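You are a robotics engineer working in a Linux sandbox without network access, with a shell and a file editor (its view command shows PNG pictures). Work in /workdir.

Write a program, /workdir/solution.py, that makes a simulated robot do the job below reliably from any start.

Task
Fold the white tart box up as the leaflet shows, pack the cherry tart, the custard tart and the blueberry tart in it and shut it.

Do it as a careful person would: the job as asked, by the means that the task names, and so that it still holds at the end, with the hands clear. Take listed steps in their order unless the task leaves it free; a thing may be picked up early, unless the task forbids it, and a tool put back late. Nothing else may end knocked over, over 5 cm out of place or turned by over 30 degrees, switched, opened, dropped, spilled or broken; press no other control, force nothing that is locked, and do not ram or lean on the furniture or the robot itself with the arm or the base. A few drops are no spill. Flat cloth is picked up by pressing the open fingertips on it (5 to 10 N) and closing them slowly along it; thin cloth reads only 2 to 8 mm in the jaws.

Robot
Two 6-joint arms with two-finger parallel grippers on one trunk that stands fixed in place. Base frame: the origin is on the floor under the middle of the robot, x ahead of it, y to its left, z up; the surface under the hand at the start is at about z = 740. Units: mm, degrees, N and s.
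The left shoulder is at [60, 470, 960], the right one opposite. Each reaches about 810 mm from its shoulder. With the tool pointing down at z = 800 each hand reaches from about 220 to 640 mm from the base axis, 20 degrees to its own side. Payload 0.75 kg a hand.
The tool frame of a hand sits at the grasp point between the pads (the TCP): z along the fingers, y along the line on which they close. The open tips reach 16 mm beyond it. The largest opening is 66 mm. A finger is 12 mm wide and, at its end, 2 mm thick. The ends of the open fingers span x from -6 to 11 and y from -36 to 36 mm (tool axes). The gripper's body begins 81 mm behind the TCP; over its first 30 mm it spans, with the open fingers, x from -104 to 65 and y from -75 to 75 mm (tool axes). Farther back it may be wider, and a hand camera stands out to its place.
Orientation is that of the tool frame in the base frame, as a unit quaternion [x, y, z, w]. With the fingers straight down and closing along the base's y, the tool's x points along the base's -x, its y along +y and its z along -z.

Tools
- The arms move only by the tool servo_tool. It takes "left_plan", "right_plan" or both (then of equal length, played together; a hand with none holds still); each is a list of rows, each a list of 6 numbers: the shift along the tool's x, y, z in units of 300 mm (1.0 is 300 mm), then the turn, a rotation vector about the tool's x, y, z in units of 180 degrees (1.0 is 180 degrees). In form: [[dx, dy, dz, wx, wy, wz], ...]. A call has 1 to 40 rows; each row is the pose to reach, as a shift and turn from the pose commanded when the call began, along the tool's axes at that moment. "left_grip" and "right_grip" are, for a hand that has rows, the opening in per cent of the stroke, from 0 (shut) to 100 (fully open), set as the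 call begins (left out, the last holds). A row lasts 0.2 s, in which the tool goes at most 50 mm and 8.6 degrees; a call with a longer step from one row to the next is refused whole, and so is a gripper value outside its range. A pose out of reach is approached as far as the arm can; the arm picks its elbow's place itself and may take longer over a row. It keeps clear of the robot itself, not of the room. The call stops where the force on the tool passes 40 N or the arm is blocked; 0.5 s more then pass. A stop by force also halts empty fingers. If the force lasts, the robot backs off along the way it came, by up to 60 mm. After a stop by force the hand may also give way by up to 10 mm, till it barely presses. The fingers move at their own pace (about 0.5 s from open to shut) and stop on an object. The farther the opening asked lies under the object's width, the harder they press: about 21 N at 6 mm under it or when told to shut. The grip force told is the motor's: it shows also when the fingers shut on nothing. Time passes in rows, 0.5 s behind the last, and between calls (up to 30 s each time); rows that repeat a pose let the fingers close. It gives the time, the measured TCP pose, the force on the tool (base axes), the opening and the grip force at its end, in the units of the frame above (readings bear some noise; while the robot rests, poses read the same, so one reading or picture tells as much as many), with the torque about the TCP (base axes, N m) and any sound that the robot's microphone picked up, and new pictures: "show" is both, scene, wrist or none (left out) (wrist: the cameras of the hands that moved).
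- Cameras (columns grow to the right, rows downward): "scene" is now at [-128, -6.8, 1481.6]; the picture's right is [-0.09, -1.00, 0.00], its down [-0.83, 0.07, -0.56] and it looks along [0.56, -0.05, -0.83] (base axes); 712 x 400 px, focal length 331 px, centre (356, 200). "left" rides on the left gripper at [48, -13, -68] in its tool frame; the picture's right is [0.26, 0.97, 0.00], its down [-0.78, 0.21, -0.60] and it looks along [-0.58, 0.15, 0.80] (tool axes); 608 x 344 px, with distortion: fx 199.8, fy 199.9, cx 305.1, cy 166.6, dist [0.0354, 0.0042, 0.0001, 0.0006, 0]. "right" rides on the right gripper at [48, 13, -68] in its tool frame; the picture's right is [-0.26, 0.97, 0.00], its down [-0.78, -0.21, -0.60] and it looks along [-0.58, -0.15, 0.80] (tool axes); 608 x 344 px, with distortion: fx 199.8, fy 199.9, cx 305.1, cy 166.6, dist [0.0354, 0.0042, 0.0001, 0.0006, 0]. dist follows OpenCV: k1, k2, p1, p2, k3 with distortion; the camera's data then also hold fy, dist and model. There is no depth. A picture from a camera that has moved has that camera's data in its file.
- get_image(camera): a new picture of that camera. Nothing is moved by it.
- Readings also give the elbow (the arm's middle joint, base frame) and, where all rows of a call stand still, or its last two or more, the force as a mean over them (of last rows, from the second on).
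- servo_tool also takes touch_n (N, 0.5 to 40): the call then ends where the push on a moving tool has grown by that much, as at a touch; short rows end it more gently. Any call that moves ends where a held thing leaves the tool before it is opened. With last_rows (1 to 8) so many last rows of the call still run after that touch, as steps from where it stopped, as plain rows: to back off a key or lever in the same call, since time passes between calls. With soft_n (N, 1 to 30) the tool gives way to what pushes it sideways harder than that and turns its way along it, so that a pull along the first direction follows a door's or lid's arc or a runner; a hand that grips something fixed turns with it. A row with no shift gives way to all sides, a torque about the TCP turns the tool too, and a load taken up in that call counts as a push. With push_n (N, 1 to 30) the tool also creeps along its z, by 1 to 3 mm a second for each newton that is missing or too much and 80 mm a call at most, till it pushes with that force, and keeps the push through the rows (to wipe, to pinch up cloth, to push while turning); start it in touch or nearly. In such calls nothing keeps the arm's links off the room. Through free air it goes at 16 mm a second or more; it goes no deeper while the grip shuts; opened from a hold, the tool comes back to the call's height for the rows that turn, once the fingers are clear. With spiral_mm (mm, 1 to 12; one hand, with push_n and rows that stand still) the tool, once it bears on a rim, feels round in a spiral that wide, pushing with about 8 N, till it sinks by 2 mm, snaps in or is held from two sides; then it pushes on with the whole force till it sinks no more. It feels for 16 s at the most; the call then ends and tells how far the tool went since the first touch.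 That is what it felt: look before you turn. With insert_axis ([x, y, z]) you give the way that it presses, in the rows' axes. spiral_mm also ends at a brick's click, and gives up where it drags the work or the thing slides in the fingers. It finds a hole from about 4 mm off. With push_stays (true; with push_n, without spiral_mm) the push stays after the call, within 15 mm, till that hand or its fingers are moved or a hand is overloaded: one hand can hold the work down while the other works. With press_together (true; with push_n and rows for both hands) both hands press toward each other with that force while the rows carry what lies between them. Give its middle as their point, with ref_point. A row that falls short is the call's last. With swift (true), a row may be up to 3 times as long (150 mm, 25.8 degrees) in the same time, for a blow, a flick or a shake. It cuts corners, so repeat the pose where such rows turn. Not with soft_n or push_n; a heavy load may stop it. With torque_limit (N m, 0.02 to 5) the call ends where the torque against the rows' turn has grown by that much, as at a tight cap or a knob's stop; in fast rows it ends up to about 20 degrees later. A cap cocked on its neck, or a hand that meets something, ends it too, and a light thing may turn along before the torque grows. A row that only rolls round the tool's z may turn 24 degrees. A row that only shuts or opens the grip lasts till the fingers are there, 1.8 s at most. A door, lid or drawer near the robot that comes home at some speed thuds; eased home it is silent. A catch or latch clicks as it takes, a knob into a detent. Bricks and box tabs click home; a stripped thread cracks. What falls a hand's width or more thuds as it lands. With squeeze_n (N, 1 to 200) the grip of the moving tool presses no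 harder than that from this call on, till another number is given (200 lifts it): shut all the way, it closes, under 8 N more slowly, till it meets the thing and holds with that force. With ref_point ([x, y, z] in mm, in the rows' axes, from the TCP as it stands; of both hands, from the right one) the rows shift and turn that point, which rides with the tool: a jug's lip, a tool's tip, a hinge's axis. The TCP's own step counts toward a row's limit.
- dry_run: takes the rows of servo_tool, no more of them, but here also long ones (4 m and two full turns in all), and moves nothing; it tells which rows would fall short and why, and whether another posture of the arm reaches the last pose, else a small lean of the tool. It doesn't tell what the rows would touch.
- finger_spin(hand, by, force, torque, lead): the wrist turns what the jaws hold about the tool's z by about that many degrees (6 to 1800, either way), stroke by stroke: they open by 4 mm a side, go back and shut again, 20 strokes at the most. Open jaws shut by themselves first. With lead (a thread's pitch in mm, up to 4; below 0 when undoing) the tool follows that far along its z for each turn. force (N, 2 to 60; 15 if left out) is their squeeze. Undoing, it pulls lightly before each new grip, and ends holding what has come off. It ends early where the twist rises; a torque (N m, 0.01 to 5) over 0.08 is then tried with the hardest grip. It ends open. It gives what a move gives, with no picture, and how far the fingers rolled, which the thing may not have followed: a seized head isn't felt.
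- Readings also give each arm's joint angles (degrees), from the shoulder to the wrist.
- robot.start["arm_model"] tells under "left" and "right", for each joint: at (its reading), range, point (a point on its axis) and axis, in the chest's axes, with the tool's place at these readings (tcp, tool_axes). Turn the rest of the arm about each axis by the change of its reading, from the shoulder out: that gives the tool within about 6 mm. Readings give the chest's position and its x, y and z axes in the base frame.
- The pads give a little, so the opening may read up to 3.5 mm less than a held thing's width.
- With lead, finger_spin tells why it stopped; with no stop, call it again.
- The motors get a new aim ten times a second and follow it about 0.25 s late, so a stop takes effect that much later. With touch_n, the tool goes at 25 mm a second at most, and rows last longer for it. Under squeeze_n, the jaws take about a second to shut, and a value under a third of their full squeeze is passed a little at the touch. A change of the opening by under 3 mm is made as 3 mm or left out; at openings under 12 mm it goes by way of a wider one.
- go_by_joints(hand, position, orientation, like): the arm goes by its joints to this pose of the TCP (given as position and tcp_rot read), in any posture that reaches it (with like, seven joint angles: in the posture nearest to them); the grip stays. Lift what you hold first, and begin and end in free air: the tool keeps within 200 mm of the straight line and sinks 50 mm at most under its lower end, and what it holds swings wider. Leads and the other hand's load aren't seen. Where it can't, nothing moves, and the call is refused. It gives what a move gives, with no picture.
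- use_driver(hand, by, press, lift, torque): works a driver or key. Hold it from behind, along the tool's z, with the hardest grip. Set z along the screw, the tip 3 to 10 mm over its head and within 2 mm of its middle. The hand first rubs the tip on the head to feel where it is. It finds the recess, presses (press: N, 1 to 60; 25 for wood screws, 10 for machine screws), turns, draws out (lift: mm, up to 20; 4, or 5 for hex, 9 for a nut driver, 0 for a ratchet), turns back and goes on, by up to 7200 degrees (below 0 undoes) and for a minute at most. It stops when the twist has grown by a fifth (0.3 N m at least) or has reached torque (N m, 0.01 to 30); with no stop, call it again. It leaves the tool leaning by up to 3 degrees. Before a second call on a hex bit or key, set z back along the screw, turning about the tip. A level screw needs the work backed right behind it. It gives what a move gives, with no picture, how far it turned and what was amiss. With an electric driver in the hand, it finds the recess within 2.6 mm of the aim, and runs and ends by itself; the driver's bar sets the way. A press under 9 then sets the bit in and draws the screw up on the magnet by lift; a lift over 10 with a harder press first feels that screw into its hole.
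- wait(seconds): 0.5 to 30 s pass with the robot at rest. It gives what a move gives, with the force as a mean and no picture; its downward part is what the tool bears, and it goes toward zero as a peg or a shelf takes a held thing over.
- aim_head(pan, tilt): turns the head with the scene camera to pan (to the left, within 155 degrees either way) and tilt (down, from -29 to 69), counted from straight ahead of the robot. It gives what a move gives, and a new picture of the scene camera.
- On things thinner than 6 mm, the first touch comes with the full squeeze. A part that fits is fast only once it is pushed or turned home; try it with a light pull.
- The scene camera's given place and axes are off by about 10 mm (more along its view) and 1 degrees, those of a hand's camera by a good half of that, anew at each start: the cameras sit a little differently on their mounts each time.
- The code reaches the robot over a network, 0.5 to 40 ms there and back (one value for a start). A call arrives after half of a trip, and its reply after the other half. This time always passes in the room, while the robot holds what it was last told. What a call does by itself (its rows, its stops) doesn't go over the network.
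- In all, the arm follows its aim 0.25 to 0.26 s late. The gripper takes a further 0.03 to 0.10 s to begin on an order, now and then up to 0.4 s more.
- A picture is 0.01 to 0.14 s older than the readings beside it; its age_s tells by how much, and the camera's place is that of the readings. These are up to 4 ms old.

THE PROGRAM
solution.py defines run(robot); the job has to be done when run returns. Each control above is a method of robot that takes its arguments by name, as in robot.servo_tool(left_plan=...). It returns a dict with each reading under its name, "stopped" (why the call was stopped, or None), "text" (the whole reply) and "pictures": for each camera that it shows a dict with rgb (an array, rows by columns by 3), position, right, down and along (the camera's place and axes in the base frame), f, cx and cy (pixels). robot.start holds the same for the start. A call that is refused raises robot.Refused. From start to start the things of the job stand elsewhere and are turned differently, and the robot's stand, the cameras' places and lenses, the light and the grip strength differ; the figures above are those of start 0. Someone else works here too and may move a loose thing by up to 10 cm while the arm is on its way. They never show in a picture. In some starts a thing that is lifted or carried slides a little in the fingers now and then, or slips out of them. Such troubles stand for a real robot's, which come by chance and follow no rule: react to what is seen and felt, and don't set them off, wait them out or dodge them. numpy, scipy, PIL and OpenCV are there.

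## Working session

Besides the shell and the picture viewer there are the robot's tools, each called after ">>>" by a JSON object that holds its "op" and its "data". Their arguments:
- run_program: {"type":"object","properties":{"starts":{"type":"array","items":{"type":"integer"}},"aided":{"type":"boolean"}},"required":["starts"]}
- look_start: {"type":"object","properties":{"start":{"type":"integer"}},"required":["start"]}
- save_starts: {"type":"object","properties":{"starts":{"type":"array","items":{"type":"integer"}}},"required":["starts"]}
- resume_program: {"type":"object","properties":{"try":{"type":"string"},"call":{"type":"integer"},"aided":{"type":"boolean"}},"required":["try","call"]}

Start 0 reads:
clock: 0.0
left_position: [348.2, 231.2, 1072.2]
left_tcp_rot: [0.001, 1.0, 0.004, -0.006]
left_force: [-0.3, 0.2, 0.3]
left_wrist_torque: [-0.02, 0.01, 0.01]
left_gripper_width: 66.1
left_finger_force: 0.1
left_joint angles: [39.6, 3.4, 0.0, 83.5, 0.0, 94.0, 39.5]
left_elbow: [120.0, 421.1, 1255.9]
right_position: [345.0, -72.1, 995.2]
right_tcp_rot: [-0.002, 1.0, -0.007, -0.004]
right_force: [0.2, 0.7, -0.3]
right_wrist_torque: [-0.01, 0.0, -0.01]
right_gripper_width: 66.1
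right_finger_force: 0.1
right_joint angles: [54.4, 27.8, 0.0, 62.7, 0.0, 90.4, 54.1]
right_elbow: [172.0, -313.1, 1197.1]
chest position: [-0.1, -0.0, 959.8]
chest axes: [[1.0, -0.0002, 0.0], [0.0002, 1.0, 0.0], [0.0, 0.0, 1.0]]
head pan, tilt: [-5.0, 56.1]
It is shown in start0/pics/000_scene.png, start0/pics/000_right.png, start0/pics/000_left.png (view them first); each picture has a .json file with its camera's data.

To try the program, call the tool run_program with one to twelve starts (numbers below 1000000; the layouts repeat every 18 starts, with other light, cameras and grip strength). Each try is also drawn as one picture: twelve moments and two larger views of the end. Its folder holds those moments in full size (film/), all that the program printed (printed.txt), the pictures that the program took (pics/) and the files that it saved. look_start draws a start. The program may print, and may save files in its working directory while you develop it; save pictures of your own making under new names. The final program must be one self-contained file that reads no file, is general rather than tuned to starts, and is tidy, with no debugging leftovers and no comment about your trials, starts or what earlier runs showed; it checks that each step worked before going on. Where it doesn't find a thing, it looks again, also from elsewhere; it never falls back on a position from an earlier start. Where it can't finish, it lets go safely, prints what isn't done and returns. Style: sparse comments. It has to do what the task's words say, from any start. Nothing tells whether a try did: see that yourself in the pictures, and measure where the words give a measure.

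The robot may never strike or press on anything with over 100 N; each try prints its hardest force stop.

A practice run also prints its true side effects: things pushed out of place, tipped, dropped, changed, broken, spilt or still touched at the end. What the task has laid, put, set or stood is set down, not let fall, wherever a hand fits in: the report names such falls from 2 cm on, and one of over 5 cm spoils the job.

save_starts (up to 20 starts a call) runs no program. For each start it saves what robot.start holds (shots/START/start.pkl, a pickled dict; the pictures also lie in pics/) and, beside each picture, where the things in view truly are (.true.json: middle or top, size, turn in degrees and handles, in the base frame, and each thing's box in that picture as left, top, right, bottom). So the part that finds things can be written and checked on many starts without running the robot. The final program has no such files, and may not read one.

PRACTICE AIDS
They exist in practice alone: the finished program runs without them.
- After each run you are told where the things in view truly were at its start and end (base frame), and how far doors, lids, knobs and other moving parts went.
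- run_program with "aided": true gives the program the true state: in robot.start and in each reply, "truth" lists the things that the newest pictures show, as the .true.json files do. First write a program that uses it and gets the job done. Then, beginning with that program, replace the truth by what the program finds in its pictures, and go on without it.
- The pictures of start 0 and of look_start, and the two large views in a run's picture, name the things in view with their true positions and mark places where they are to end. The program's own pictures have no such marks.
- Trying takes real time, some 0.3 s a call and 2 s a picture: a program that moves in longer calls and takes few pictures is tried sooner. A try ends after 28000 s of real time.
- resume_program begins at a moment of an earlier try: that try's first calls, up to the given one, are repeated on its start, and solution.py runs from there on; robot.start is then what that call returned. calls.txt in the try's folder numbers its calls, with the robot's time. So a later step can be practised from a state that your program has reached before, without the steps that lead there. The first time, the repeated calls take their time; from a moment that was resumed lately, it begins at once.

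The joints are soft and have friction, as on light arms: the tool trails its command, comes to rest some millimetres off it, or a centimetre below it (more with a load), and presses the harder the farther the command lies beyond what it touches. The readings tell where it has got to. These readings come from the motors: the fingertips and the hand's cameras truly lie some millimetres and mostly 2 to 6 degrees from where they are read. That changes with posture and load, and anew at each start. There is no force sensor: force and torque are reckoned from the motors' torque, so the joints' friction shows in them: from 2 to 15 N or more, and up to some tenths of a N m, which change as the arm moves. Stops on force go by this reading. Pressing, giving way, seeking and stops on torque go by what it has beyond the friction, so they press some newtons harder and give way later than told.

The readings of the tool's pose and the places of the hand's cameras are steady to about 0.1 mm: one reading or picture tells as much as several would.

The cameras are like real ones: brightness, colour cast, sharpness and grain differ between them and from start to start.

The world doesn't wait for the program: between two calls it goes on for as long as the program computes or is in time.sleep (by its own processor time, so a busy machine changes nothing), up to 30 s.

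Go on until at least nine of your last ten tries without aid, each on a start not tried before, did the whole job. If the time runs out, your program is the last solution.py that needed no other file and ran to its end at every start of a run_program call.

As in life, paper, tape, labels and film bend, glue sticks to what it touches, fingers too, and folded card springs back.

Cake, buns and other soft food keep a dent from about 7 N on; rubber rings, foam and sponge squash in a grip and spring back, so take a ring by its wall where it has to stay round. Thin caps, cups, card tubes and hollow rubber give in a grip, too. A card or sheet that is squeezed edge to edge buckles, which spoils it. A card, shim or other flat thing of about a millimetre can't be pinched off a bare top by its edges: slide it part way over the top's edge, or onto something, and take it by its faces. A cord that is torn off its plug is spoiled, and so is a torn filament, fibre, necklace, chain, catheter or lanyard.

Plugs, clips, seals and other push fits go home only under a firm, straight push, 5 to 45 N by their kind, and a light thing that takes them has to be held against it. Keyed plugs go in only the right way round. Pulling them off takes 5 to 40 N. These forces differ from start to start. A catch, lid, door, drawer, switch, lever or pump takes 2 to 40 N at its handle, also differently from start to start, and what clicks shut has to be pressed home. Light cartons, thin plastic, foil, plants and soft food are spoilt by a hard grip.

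```bash
cd /workdir; ls -laR . | head -60; cat start0/pics/*.json; nproc; free -g; python3 -c "import cv2, numpy, scipy; print(cv2.__version__, numpy.__version__, scipy.__version__)"
```

```text
.:
total 16
drwxr-xr-x  4 agent agent 4096 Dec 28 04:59 .
drwxr-xr-x 22 root  root  4096 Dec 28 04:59 ..
drwxr-xr-x  2 agent agent 4096 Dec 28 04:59 pics
drwxr-xr-x  3 agent agent 4096 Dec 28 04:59 start0

./pics:
total 8
drwxr-xr-x 2 agent agent 4096 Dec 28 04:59 .
drwxr-xr-x 4 agent agent 4096 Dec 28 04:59 ..

./start0:
total 12
drwxr-xr-x 3 agent agent 4096 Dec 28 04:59 .
drwxr-xr-x 4 agent agent 4096 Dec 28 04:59 ..
drwxr-xr-x 2 agent agent 4096 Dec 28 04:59 pics

./start0/pics:
total 1092
drwxr-xr-x 2 agent agent   4096 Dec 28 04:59 .
drwxr-xr-x 3 agent agent   4096 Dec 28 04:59 ..
-rw-r--r-- 1 agent agent    273 Jan  1  1970 000_left.json
-rw-r--r-- 1 agent agent 318381 Jan  1  1970 000_left.png
-rw-r--r-- 1 agent agent    275 Jan  1  1970 000_right.json
-rw-r--r-- 1 agent agent 315647 Jan  1  1970 000_right.png
-rw-r--r-- 1 agent agent    197 Jan  1  1970 000_scene.json
-rw-r--r-- 1 agent agent 456583 Jan  1  1970 000_scene.png
{"position": [300.7, 217.5, 1140.7], "right": [-0.2553, 0.9668, 0.0123], "down": [0.7825, 0.1992, 0.5899], "along": [0.5679, 0.1602, -0.8074], "f": 199.8, "cx": 305.1, "cy": 166.6, "fy": 199.9, "dist": [0.0354, 0.0042, 0.0001, 0.0006, 0], "model": "radial", "age_s": 0.043}{"position": [298.4, -59.0, 1063.9], "right": [0.2517, 0.9677, -0.0145], "down": [0.7815, -0.1944, 0.5927], "along": [0.5708, -0.1605, -0.8052], "f": 199.8, "cx": 305.1, "cy": 166.6, "fy": 199.9, "dist": [0.0354, 0.0042, 0.0001, 0.0006, 0], "model": "radial", "age_s": 0.046}{"position": [-128.0, -6.8, 1481.6], "right": [-0.0872, -0.9962, 0.0], "down": [-0.8271, 0.0724, -0.5573], "along":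 [0.5552, -0.0486, -0.8303], "f": 331.0, "cx": 356.0, "cy": 200.0, "age_s": 0.045}2
               total        used        free      shared  buff/cache   available
Mem:               3           0           3           0           0           3
Swap:              0           0           0
4.12.0 2.3.5 1.16.1
```

View /workdir/start0/pics/000_scene.png

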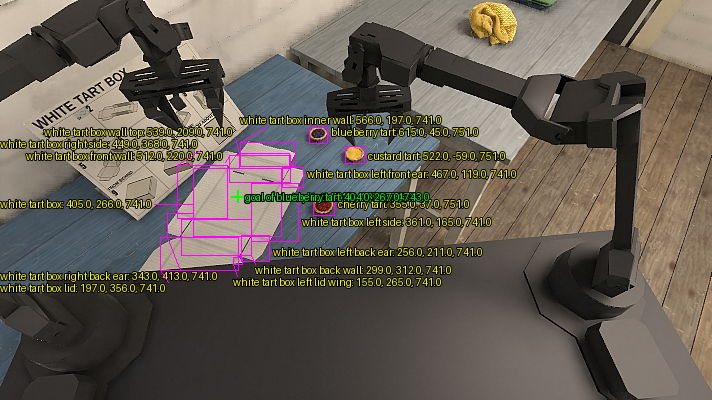

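View /workdir/start0/pics/000_right.png

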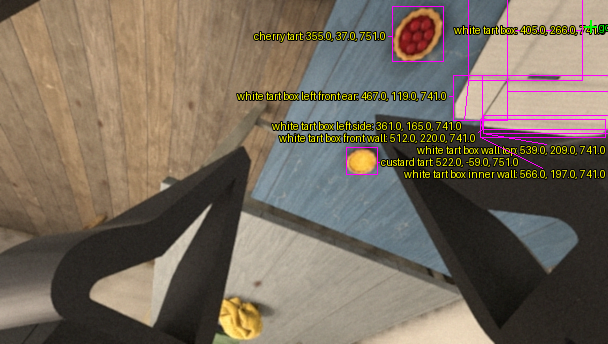

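View /workdir/start0/pics/000_left.png

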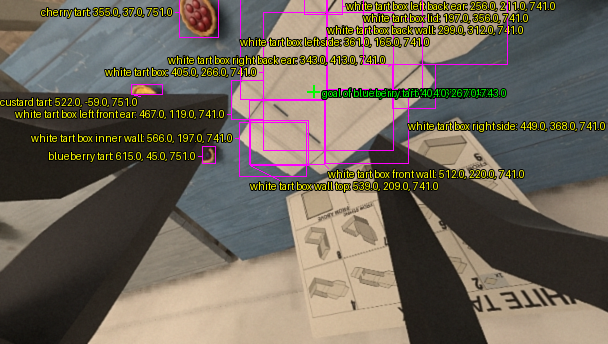

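>>> {"op": "save_starts", "data": {"starts": [0,1,2,3,4,5,6,7,8,9,10,11,12,13,14,15,16,17]}}

```text
shots/0: start.pkl, pics/000_scene.true.json, pics/000_right.true.json, pics/000_left.true.json
shots/1: start.pkl, pics/000_scene.true.json, pics/000_right.true.json, pics/000_left.true.json
shots/2: start.pkl, pics/000_scene.true.json, pics/000_right.true.json, pics/000_left.true.json
shots/3: start.pkl, pics/000_scene.true.json, pics/000_right.true.json, pics/000_left.true.json
shots/4: start.pkl, pics/000_scene.true.json, pics/000_right.true.json, pics/000_left.true.json
shots/5: start.pkl, pics/000_scene.true.json, pics/000_right.true.json, pics/000_left.true.json
shots/6: start.pkl, pics/000_scene.true.json, pics/000_right.true.json, pics/000_left.true.json
shots/7: start.pkl, pics/000_scene.true.json, pics/000_right.true.json, pics/000_left.true.json
shots/8: start.pkl, pics/000_scene.true.json, pics/000_right.true.json, pics/000_left.true.json
shots/9: start.pkl, pics/000_scene.true.json, pics/000_right.true.json, pics/000_left.true.json
shots/10: start.pkl, pics/000_scene.true.json, pics/000_right.true.json, pics/000_left.true.json
shots/11: start.pkl, pics/000_scene.true.json, pics/000_right.true.json, pics/000_left.true.json
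shots/12: start.pkl, pics/000_scene.true.json, pics/000_right.true.json, pics/000_left.true.json
shots/13: start.pkl, pics/000_scene.true.json, pics/000_right.true.json, pics/000_left.true.json
shots/14: start.pkl, pics/000_scene.true.json, pics/000_right.true.json, pics/000_left.true.json
shots/15: start.pkl, pics/000_scene.true.json, pics/000_right.true.json, pics/000_left.true.json
shots/16: start.pkl, pics/000_scene.true.json, pics/000_right.true.json, pics/000_left.true.json
shots/17: start.pkl, pics/000_scene.true.json, pics/000_right.true.json, pics/000_left.true.json
```

>>> {"op": "look_start", "data": {"start": 1}}

```text
clock: 0.0
left_position: [287.1, 26.6, 1044.2]
left_tcp_rot: [0.002, 1.0, 0.008, -0.003]
left_force: [0.6, -0.8, 0.2]
left_wrist_torque: [0.01, -0.01, -0.01]
left_gripper_width: 65.9
left_finger_force: 0.0
left_joint angles: [62.9, 31.5, 0.0, 47.1, 0.0, 102.4, 62.6]
left_elbow: [154.9, 285.0, 1185.0]
right_position: [376.2, -380.0, 997.4]
right_tcp_rot: [-0.001, 1.0, -0.004, -0.006]
right_force: [-0.3, -0.8, 0.7]
right_wrist_torque: [0.04, -0.03, -0.02]
right_gripper_width: 65.9
right_finger_force: 0.0
right_joint angles: [16.0, -3.9, 0.0, 106.7, -0.1, 78.1, 15.8]
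right_elbow: [97.1, -459.0, 1263.1]
chest position: [0.1, 0.2, 960.0]
chest axes: [[1.0, 0.0, 0.0], [0.0, 1.0, 0.0], [0.0, 0.0, 1.0]]
head pan, tilt: [-21.7, 50.7]
pictures: runs/002_start1/pics/000_scene.png, runs/002_start1/pics/000_right.png, runs/002_start1/pics/000_left.png
```

```bash
cd /workdir; ls -R shots/0; python3 -c "
import json,pickle
d=json.load(open('shots/0/pics/000_scene.true.json'))
print(type(d))
for t in (d if isinstance(d,list) else d.items()): print(t)
s=pickle.load(open('shots/0/start.pkl','rb'))
for k,v in s.items():
    if k=='pictures':
        for c,p in v.items(): print(c,{a:(b.shape if hasattr(b,'shape') and a=='rgb' else b) for a,b in p.items()})
    else: print(k,':',v)
"
```

```text
shots/0:
pics
start.pkl

shots/0/pics:
000_left.json
000_left.png
000_left.true.json
000_right.json
000_right.png
000_right.true.json
000_scene.json
000_scene.png
000_scene.true.json
<class 'dict'>
('time_s', 0.0)
('things', [{'name': 'white tart box', 'centre': [405.0, 266.0, 741.0], 'size': [168.0, 178.0, 3.0], 'yaw': 67.0, 'tilt': 0, 'foot_top_z': [740.0, 743.0], 'box': [193, 168, 281, 236]}, {'name': 'cherry tart', 'centre': [355.0, 37.0, 751.0], 'size': [53.0, 53.0, 22.0], 'yaw': 77.0, 'tilt': 0, 'foot_top_z': [740.0, 763.0], 'box': [313, 196, 334, 215]}, {'name': 'white tart box inside', 'top': [404.0, 267.0, 743.0], 'size': [141.0, 141.0], 'yaw': 67.0}, {'name': 'custard tart', 'centre': [522.0, -59.0, 751.0], 'size': [53.0, 53.0, 22.0], 'yaw': 163.0, 'tilt': 0, 'foot_top_z': [740.0, 763.0], 'box': [345, 146, 364, 163]}, {'name': 'blueberry tart', 'centre': [615.0, 45.0, 751.0], 'size': [53.0, 53.0, 22.0], 'yaw': -29.0, 'tilt': 0, 'foot_top_z': [740.0, 763.0], 'box': [309, 127, 327, 143]}, {'name': 'white tart box left side', 'centre': [361.0, 165.0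, 741.0], 'moves': 'turns', 'axis': [-0.92, 0.4, 0.0], 'pivot': [372.0, 189.0, 741.0], 'now': -0.0, 'shut_open': [90.0, 0.0], 'box': [251, 183, 298, 241]}, {'name': 'white tart box left back ear', 'centre': [256.0, 211.0, 741.0], 'handles': [[239.0, 229.0, 741.0]], 'moves': 'turns', 'axis': [0.4, 0.92, 0.0], 'pivot': [282.0, 198.0, 741.0], 'now': 0.0, 'shut_open': [90.0, 0.0], 'box': [241, 235, 269, 261]}, {'name': 'white tart box back wall', 'centre': [299.0, 312.0, 741.0], 'moves': 'turns', 'axis': [0.4, 0.92, 0.0], 'pivot': [323.0, 302.0, 741.0], 'now': -0.0, 'shut_open': [90.0, 0.0], 'box': [181, 219, 251, 255]}, {'name': 'white tart box left front ear', 'centre': [467.0, 119.0, 741.0], 'handles': [[492.0, 120.0, 741.0]], 'moves': 'turns', 'axis': [-0.4, -0.92, 0.0], 'pivot': [440.0, 130.0, 741.0], 'now': -0.0, 'shut_open': [90.0, 0.0], 'box': [282, 167, 303, 187]}, {'name': 'white tart box front wall', 'centre': [512.0, 220.0, 741.0], 'moves': 'turns', 'axis': [-0.4, -0.92, 0.0], 'pivot': [487.0, 231.0, 741.0], 'now': -0.0, 'shut_open': [90.0, 0.0], 'box': [229, 155, 290, 182]}, {'name': 'white tart box right side', 'centre': [449.0, 368.0, 741.0], 'moves': 'turns', 'axis': [0.92, -0.4, 0.0], 'pivot': [439.0, 343.0, 741.0], 'now': -0.0, 'shut_open': [90.0, 0.0], 'box': [177, 165, 227, 218]}, {'name': 'white tart box right back ear', 'centre': [343.0, 413.0, 741.0], 'handles': [[321.0, 418.0, 741.0]], 'moves': 'turns', 'axis': [0.4, 0.92, 0.0], 'pivot': [371.0, 402.0, 741.0], 'now': 0.0, 'shut_open': [90.0, 0.0], 'box': [167, 213, 193, 237]}, {'name': 'white tart box left lid wing', 'centre': [155.0, 265.0, 741.0], 'handles': [[137.0, 255.0, 741.0]], 'moves': 'turns', 'axis': [-0.92, 0.4, 0.0], 'pivot': [166.0, 283.0, 741.0], 'now': 0.0, 'shut_open': [90.0, 0.0], 'box':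 [233, 257, 242, 264]}, {'name': 'white tart box wall top', 'centre': [539.0, 209.0, 741.0], 'moves': 'turns', 'axis': [-0.4, -0.92, 0.0], 'pivot': [536.0, 210.0, 741.0], 'now': -0.0, 'shut_open': [90.0, 0.0], 'box': [239, 153, 289, 168]}, {'name': 'white tart box lid', 'centre': [197.0, 356.0, 741.0], 'moves': 'turns', 'axis': [0.4, 0.92, 0.0], 'pivot': [275.0, 323.0, 741.0], 'now': 0.0, 'shut_open': [90.0, 0.0], 'box': [160, 237, 238, 270]}, {'name': 'white tart box inner wall', 'centre': [566.0, 197.0, 741.0], 'handles': [[583.0, 190.0, 741.0]], 'moves': 'turns', 'axis': [-0.4, -0.92, 0.0], 'pivot': [542.0, 207.0, 741.0], 'now': -0.0, 'shut_open': [90.0, 0.0], 'box': [240, 142, 295, 166]}])
stopped : None
text : clock: 0.0
left_position: [348.2, 231.2, 1072.2]
left_tcp_rot: [0.001, 1.0, 0.004, -0.006]
left_force: [-0.3, 0.2, 0.3]
left_wrist_torque: [-0.02, 0.01, 0.01]
left_gripper_width: 66.1
left_finger_force: 0.1
left_joint angles: [39.6, 3.4, 0.0, 83.5, 0.0, 94.0, 39.5]
left_elbow: [120.0, 421.1, 1255.9]
right_position: [345.0, -72.1, 995.2]
right_tcp_rot: [-0.002, 1.0, -0.007, -0.004]
right_force: [0.2, 0.7, -0.3]
right_wrist_torque: [-0.01, 0.0, -0.01]
right_gripper_width: 66.1
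right_finger_force: 0.1
right_joint angles: [54.4, 27.8, 0.0, 62.7, 0.0, 90.4, 54.1]
right_elbow: [172.0, -313.1, 1197.1]
chest position: [-0.1, -0.0, 959.8]
chest axes: [[1.0, -0.0002, 0.0], [0.0002, 1.0, 0.0], [0.0, 0.0, 1.0]]
head pan, tilt: [-5.0, 56.1]
clock : 0.0
left_position : [348.2, 231.2, 1072.2]
left_tcp_rot : [0.001, 1.0, 0.004, -0.006]
left_force : [-0.3, 0.2, 0.3]
left_wrist_torque : [-0.02, 0.01, 0.01]
left_gripper_width : 66.1
left_finger_force : 0.1
left_joint angles : [39.6, 3.4, 0.0, 83.5, 0.0, 94.0, 39.5]
left_elbow : [120.0, 421.1, 1255.9]
right_position : [345.0, -72.1, 995.2]
right_tcp_rot : [-0.002, 1.0, -0.007, -0.004]
right_force : [0.2, 0.7, -0.3]
right_wrist_torque : [-0.01, 0.0, -0.01]
right_gripper_width : 66.1
right_finger_force : 0.1
right_joint angles : [54.4, 27.8, 0.0, 62.7, 0.0, 90.4, 54.1]
right_elbow : [172.0, -313.1, 1197.1]
chest position : [-0.1, -0.0, 959.8]
chest axes : [[1.0, -0.0002, 0.0], [0.0002, 1.0, 0.0], [0.0, 0.0, 1.0]]
head pan, tilt : [-5.0, 56.1]
scene {'position': array([-128. ,   -6.8, 1481.6]), 'right': array([-0.0872, -0.9962,  0.    ]), 'down': array([-0.8271,  0.0724, -0.5573]), 'along': array([ 0.5552, -0.0486, -0.8303]), 'f': 331.0, 'cx': 356.0, 'cy': 200.0, 'age_s': 0.045, 'rgb': (400, 712, 3)}
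right {'position': array([ 298.4,  -59. , 1063.9]), 'right': array([ 0.2517,  0.9677, -0.0145]), 'down': array([ 0.7815, -0.1944,  0.5927]), 'along': array([ 0.5708, -0.1605, -0.8052]), 'f': 199.8, 'cx': 305.1, 'cy': 166.6, 'fy': 199.9, 'dist': array([0.0354, 0.0042, 0.0001, 0.0006, 0.    ]), 'model': 'radial', 'age_s': 0.046, 'rgb': (344, 608, 3)}
left {'position': array([ 300.7,  217.5, 1140.7]), 'right': array([-0.2553,  0.9668,  0.0123]), 'down': array([0.7825, 0.1992, 0.5899]), 'along': array([ 0.5679,  0.1602, -0.8074]), 'f': 199.8, 'cx': 305.1, 'cy': 166.6, 'fy': 199.9, 'dist': array([0.0354, 0.0042, 0.0001, 0.0006, 0.    ]), 'model': 'radial', 'age_s': 0.043, 'rgb': (344, 608, 3)}
arm_model : {'left': {'at': [39.63, 3.44, 0.0, 83.5, 0.04, 93.96, 39.51], 'range': [[-175.0, 175.0], [-104.0, 70.0], [0.0, 0.0], [2.0, 178.0], [-175.0, 175.0], [-105.0, 126.0], [-175.0, 175.0]], 'point': [[60.0, 470.0, -48.1], [60.0, 470.0, 0.0], [60.0, 470.0, 0.0], [119.7, 420.6, 295.9], [273.5, 293.2, 306.5], [350.4, 229.5, 311.9], [349.1, 230.5, 207.1]], 'axis': [[0.0, 0.0, -1.0], [0.6379, 0.7702, 0.0], [0.0, 0.0, 0.0], [0.6379, 0.7702, 0.0], [-0.7691, 0.637, -0.0533], [0.6379, 0.7701, -0.0007], [0.0126, -0.0095, 0.9999]], 'slides': [False, False, False, False, False, False, False], 'tcp': [347.9, 231.4, 112.2], 'tool_axes': [[-0.9999, 0.0013, 0.0118], [0.0014, 1.0, 0.0095], [-0.0118, 0.0095, -0.9999]]}, 'right': {'at': [54.39, 27.83, 0.0, 62.66, 0.0, 90.44, 54.13], 'range': [[-175.0, 175.0], [-104.0, 70.0], [0.0, 0.0], [2.0, 178.0], [-175.0, 175.0], [-105.0, 126.0], [-175.0, 175.0]], 'point': [[60.0, -470.0, -48.0], [60.0, -470.0, 0.0], [60.0, -470.0, 0.0], [172.2, -313.3, 237.5], [288.7, -150.7, 235.8], [346.9, -69.4, 234.9], [345.9, -70.8, 130.2]], 'axis': [[0.0, 0.0, 1.0], [-0.813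, 0.5823, 0.0], [0.0, 0.0, 0.0], [-0.813, 0.5823, 0.0], [0.5823, 0.813, -0.0086], [-0.813, 0.5823, 0.0001], [-0.0096, -0.0132, -0.9999]], 'slides': [False, False, False, False, False, False, False], 'tcp': [345.1, -72.1, 35.2], 'tool_axes': [[-1.0, -0.0036, 0.0088], [-0.0037, 0.9999, -0.0132], [-0.0088, -0.0132, -0.9999]]}}
```

View /workdir/runs/002_start1/pics/000_scene.png

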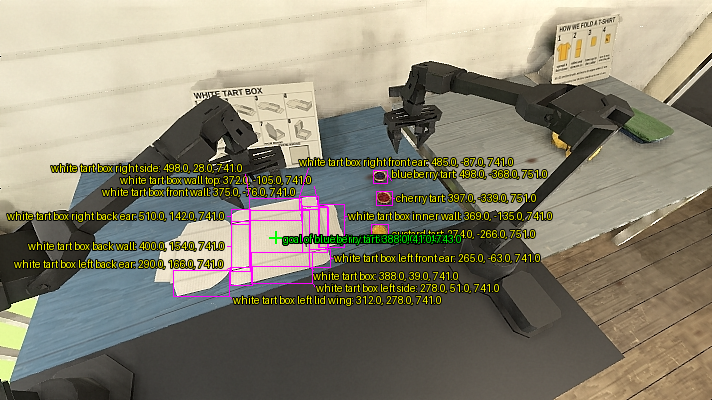

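```bash
cd /workdir; mkdir -p work; python3 -c "
import json,pickle,cv2,numpy as np
ims=[]
for i in range(18):
    s=pickle.load(open(f'shots/{i}/start.pkl','rb'))
    im=s['scene']['rgb'][:,:,::-1].copy()
    cv2.putText(im,str(i),(10,30),0,1,(0,0,255),2)
    ims.append(im)
    th={}
    for c in ['scene','left','right']:
        for t in json.load(open(f'shots/{i}/pics/000_{c}.true.json'))['things']: th[t['name']]=t
    b=th['white tart box']
    fw=th.get('white tart box front wall')
    d=np.array(fw['centre'][:2])-b['centre'][:2] if fw else None
    print(i,b['centre'],b['size'],b['yaw'],'front dir',None if d is None else round(np.degrees(np.arctan2(d[1],d[0]))),[ (n[:4],th[n]['centre'][:2],th[n]['size']) for n in th if n.endswith(' tart')], [n for n in th if 'tart' not in n], s['head pan, tilt'])
for k in range(3):
    m=np.vstack([np.hstack(ims[k*6+j*2:k*6+j*2+2]) for j in range(3)])
    cv2.imwrite(f'work/m{k}.png',m)
"
```

```text
Traceback (most recent call last):
  File "<string>", line 6, in <module>
    im=s['scene']['rgb'][:,:,::-1].copy()
       ~^^^^^^^^^
KeyError: 'scene'
```

View /workdir/work/m0.png

```text
The path /workdir/work/m0.png does not exist. Please provide a valid path.
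```

View /workdir/work/m1.png

```text
The path /workdir/work/m1.png does not exist. Please provide a valid path.
```

View /workdir/work/m2.png

```text
The path /workdir/work/m2.png does not exist. Please provide a valid path.
```

```bash
cd /workdir; mkdir -p work; python3 -c "
import json,pickle,cv2,numpy as np
ims=[]
for i in range(18):
    s=pickle.load(open(f'shots/{i}/start.pkl','rb'))
    im=s['pictures']['scene']['rgb'][:,:,::-1].copy()
    cv2.putText(im,str(i),(10,30),0,1,(0,0,255),2)
    ims.append(im)
    th={}
    for c in ['scene','left','right']:
        for t in json.load(open(f'shots/{i}/pics/000_{c}.true.json'))['things']: th[t['name']]=t
    b=th['white tart box']
    fw=th.get('white tart box front wall')
    d=np.array(fw['centre'][:2])-b['centre'][:2] if fw else None
    print(i,b['centre'],b['size'],b['yaw'],'front dir',None if d is None else round(np.degrees(np.arctan2(d[1],d[0]))),[ (n[:4],th[n]['centre'][:2],th[n]['size']) for n in th if n.endswith(' tart')], [n for n in th if 'tart' not in n], s['head pan, tilt'])
for k in range(3):
    m=np.vstack([np.hstack(ims[k*6+j*2:k*6+j*2+2]) for j in range(3)])
    cv2.imwrite(f'work/m{k}.png',m)
"
```

```text
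0 [405.0, 266.0, 741.0] [168.0, 178.0, 3.0] 67.0 front dir -23 [('cher', [355.0, 37.0], [53.0, 53.0, 22.0]), ('cust', [522.0, -59.0], [53.0, 53.0, 22.0]), ('blue', [615.0, 45.0], [53.0, 53.0, 22.0])] [] [-5.0, 56.1]
1 [388.0, 39.0, 741.0] [168.0, 178.0, 3.0] -6.0 front dir -96 [('cher', [397.0, -339.0], [53.0, 53.0, 22.0]), ('cust', [274.0, -266.0], [53.0, 53.0, 22.0]), ('blue', [498.0, -368.0], [53.0, 53.0, 22.0])] [] [-21.7, 50.7]
2 [395.0, 27.0, 741.0] [168.0, 178.0, 3.0] 18.0 front dir -72 [('cher', [568.0, -279.0], [53.0, 53.0, 22.0]), ('cust', [444.0, -247.0], [53.0, 53.0, 22.0]), ('blue', [316.0, -269.0], [53.0, 53.0, 22.0])] [] [-17.5, 53.9]
3 [462.0, 34.0, 741.0] [168.0, 178.0, 3.0] -17.0 front dir -107 [('cher', [267.0, -274.0], [53.0, 53.0, 22.0]), ('cust', [369.0, -310.0], [53.0, 53.0, 22.0]), ('blue', [545.0, -369.0], [53.0, 53.0, 22.0])] [] [-17.4, 43.5]
4 [437.0, 5.0, 741.0] [168.0, 178.0, 3.0] -9.0 front dir -99 [('cher', [396.0, -294.0], [53.0, 53.0, 22.0]), ('cust', [588.0, -271.0], [53.0, 53.0, 22.0]), ('blue', [295.0, -316.0], [53.0, 53.0, 22.0])] [] [-3.1, 53.4]
5 [316.0, 259.0, 741.0] [168.0, 178.0, 3.0] 33.0 front dir -57 [('cher', [455.0, -103.0], [53.0, 53.0, 22.0]), ('cust', [569.0, 186.0], [53.0, 53.0, 22.0]), ('blue', [546.0, 27.0], [53.0, 53.0, 22.0])] ['leaflet'] [27.3, 57.2]
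6 [398.0, 47.0, 741.0] [168.0, 178.0, 3.0] 12.0 front dir -78 [('cher', [324.0, -234.0], [53.0, 53.0, 22.0]), ('cust', [427.0, -218.0], [53.0, 53.0, 22.0]), ('blue', [676.0, -257.0], [53.0, 53.0, 22.0])] [] [13.8, 45.3]
7 [409.0, 273.0, 741.0] [168.0, 178.0, 3.0] 44.0 front dir None [('cher', [339.0, -10.0], [53.0, 53.0, 22.0]), ('cust', [513.0, -42.0], [53.0, 53.0, 22.0]), ('blue', [605.0, 80.0], [53.0, 53.0, 22.0])] ['leaflet'] [11.6, 47.0]
8 [397.0, 5.0, 741.0] [168.0, 178.0, 3.0] -4.0 front dir -94 [('cher', [278.0, -252.0], [53.0, 53.0, 22.0]), ('cust', [487.0, -296.0], [53.0, 53.0, 22.0]), ('blue', [589.0, -265.0], [53.0, 53.0, 22.0])] [] [-15.0, 47.4]
9 [331.0, 216.0, 741.0] [168.0, 178.0, 3.0] 52.0 front dir -38 [('cher', [510.0, -100.0], [53.0, 53.0, 22.0]), ('cust', [456.0, -14.0], [53.0, 53.0, 22.0]), ('blue', [616.0, 189.0], [53.0, 53.0, 22.0])] ['leaflet'] [11.9, 57.3]
10 [427.0, 34.0, 741.0] [168.0, 178.0, 3.0] 1.0 front dir -89 [('cher', [333.0, -248.0], [53.0, 53.0, 22.0]), ('cust', [454.0, -297.0], [53.0, 53.0, 22.0]), ('blue', [640.0, -253.0], [53.0, 53.0, 22.0])] [] [-9.0, 40.5]
11 [302.0, 188.0, 741.0] [168.0, 178.0, 3.0] 64.0 front dir -26 [('cher', [466.0, -59.0], [53.0, 53.0, 22.0]), ('cust', [563.0, -215.0], [53.0, 53.0, 22.0]), ('blue', [591.0, 178.0], [53.0, 53.0, 22.0])] ['leaflet'] [22.2, 48.8]
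12 [417.0, -8.0, 741.0] [168.0, 178.0, 3.0] -3.0 front dir -92 [('cher', [585.0, -252.0], [53.0, 53.0, 22.0]), ('cust', [325.0, -323.0], [53.0, 53.0, 22.0]), ('blue', [498.0, -298.0], [53.0, 53.0, 22.0])] [] [-23.2, 51.0]
13 [418.0, 60.0, 741.0] [168.0, 178.0, 3.0] 25.0 front dir -65 [('cher', [378.0, -217.0], [53.0, 53.0, 22.0]), ('cust', [378.0, -317.0], [53.0, 53.0, 22.0]), ('blue', [603.0, -280.0], [53.0, 53.0, 22.0])] [] [-11.3, 53.1]
14 [446.0, 53.0, 741.0] [168.0, 178.0, 3.0] -29.0 front dir -118 [('cher', [426.0, -257.0], [53.0, 53.0, 22.0]), ('cust', [523.0, -220.0], [53.0, 53.0, 22.0]), ('blue', [655.0, -172.0], [53.0, 53.0, 22.0])] [] [7.1, 41.5]
15 [419.0, 229.0, 741.0] [168.0, 178.0, 3.0] 44.0 front dir -46 [('cher', [678.0, -130.0], [53.0, 53.0, 22.0]), ('cust', [539.0, -129.0], [53.0, 53.0, 22.0]), ('blue', [334.0, -10.0], [53.0, 53.0, 22.0])] [] [5.5, 61.1]
16 [363.0, 350.0, 741.0] [168.0, 178.0, 3.0] 70.0 front dir -20 [('cher', [478.0, 130.0], [53.0, 53.0, 22.0]), ('cust', [562.0, -8.0], [53.0, 53.0, 22.0]), ('blue', [368.0, 55.0], [53.0, 53.0, 22.0])] ['leaflet'] [17.4, 45.3]
17 [316.0, 114.0, 741.0] [168.0, 178.0, 3.0] 29.0 front dir -61 [('cher', [585.0, -11.0], [53.0, 53.0, 22.0]), ('cust', [464.0, -116.0], [53.0, 53.0, 22.0]), ('blue', [536.0, 144.0], [53.0, 53.0, 22.0])] [] [26.2, 53.1]
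```

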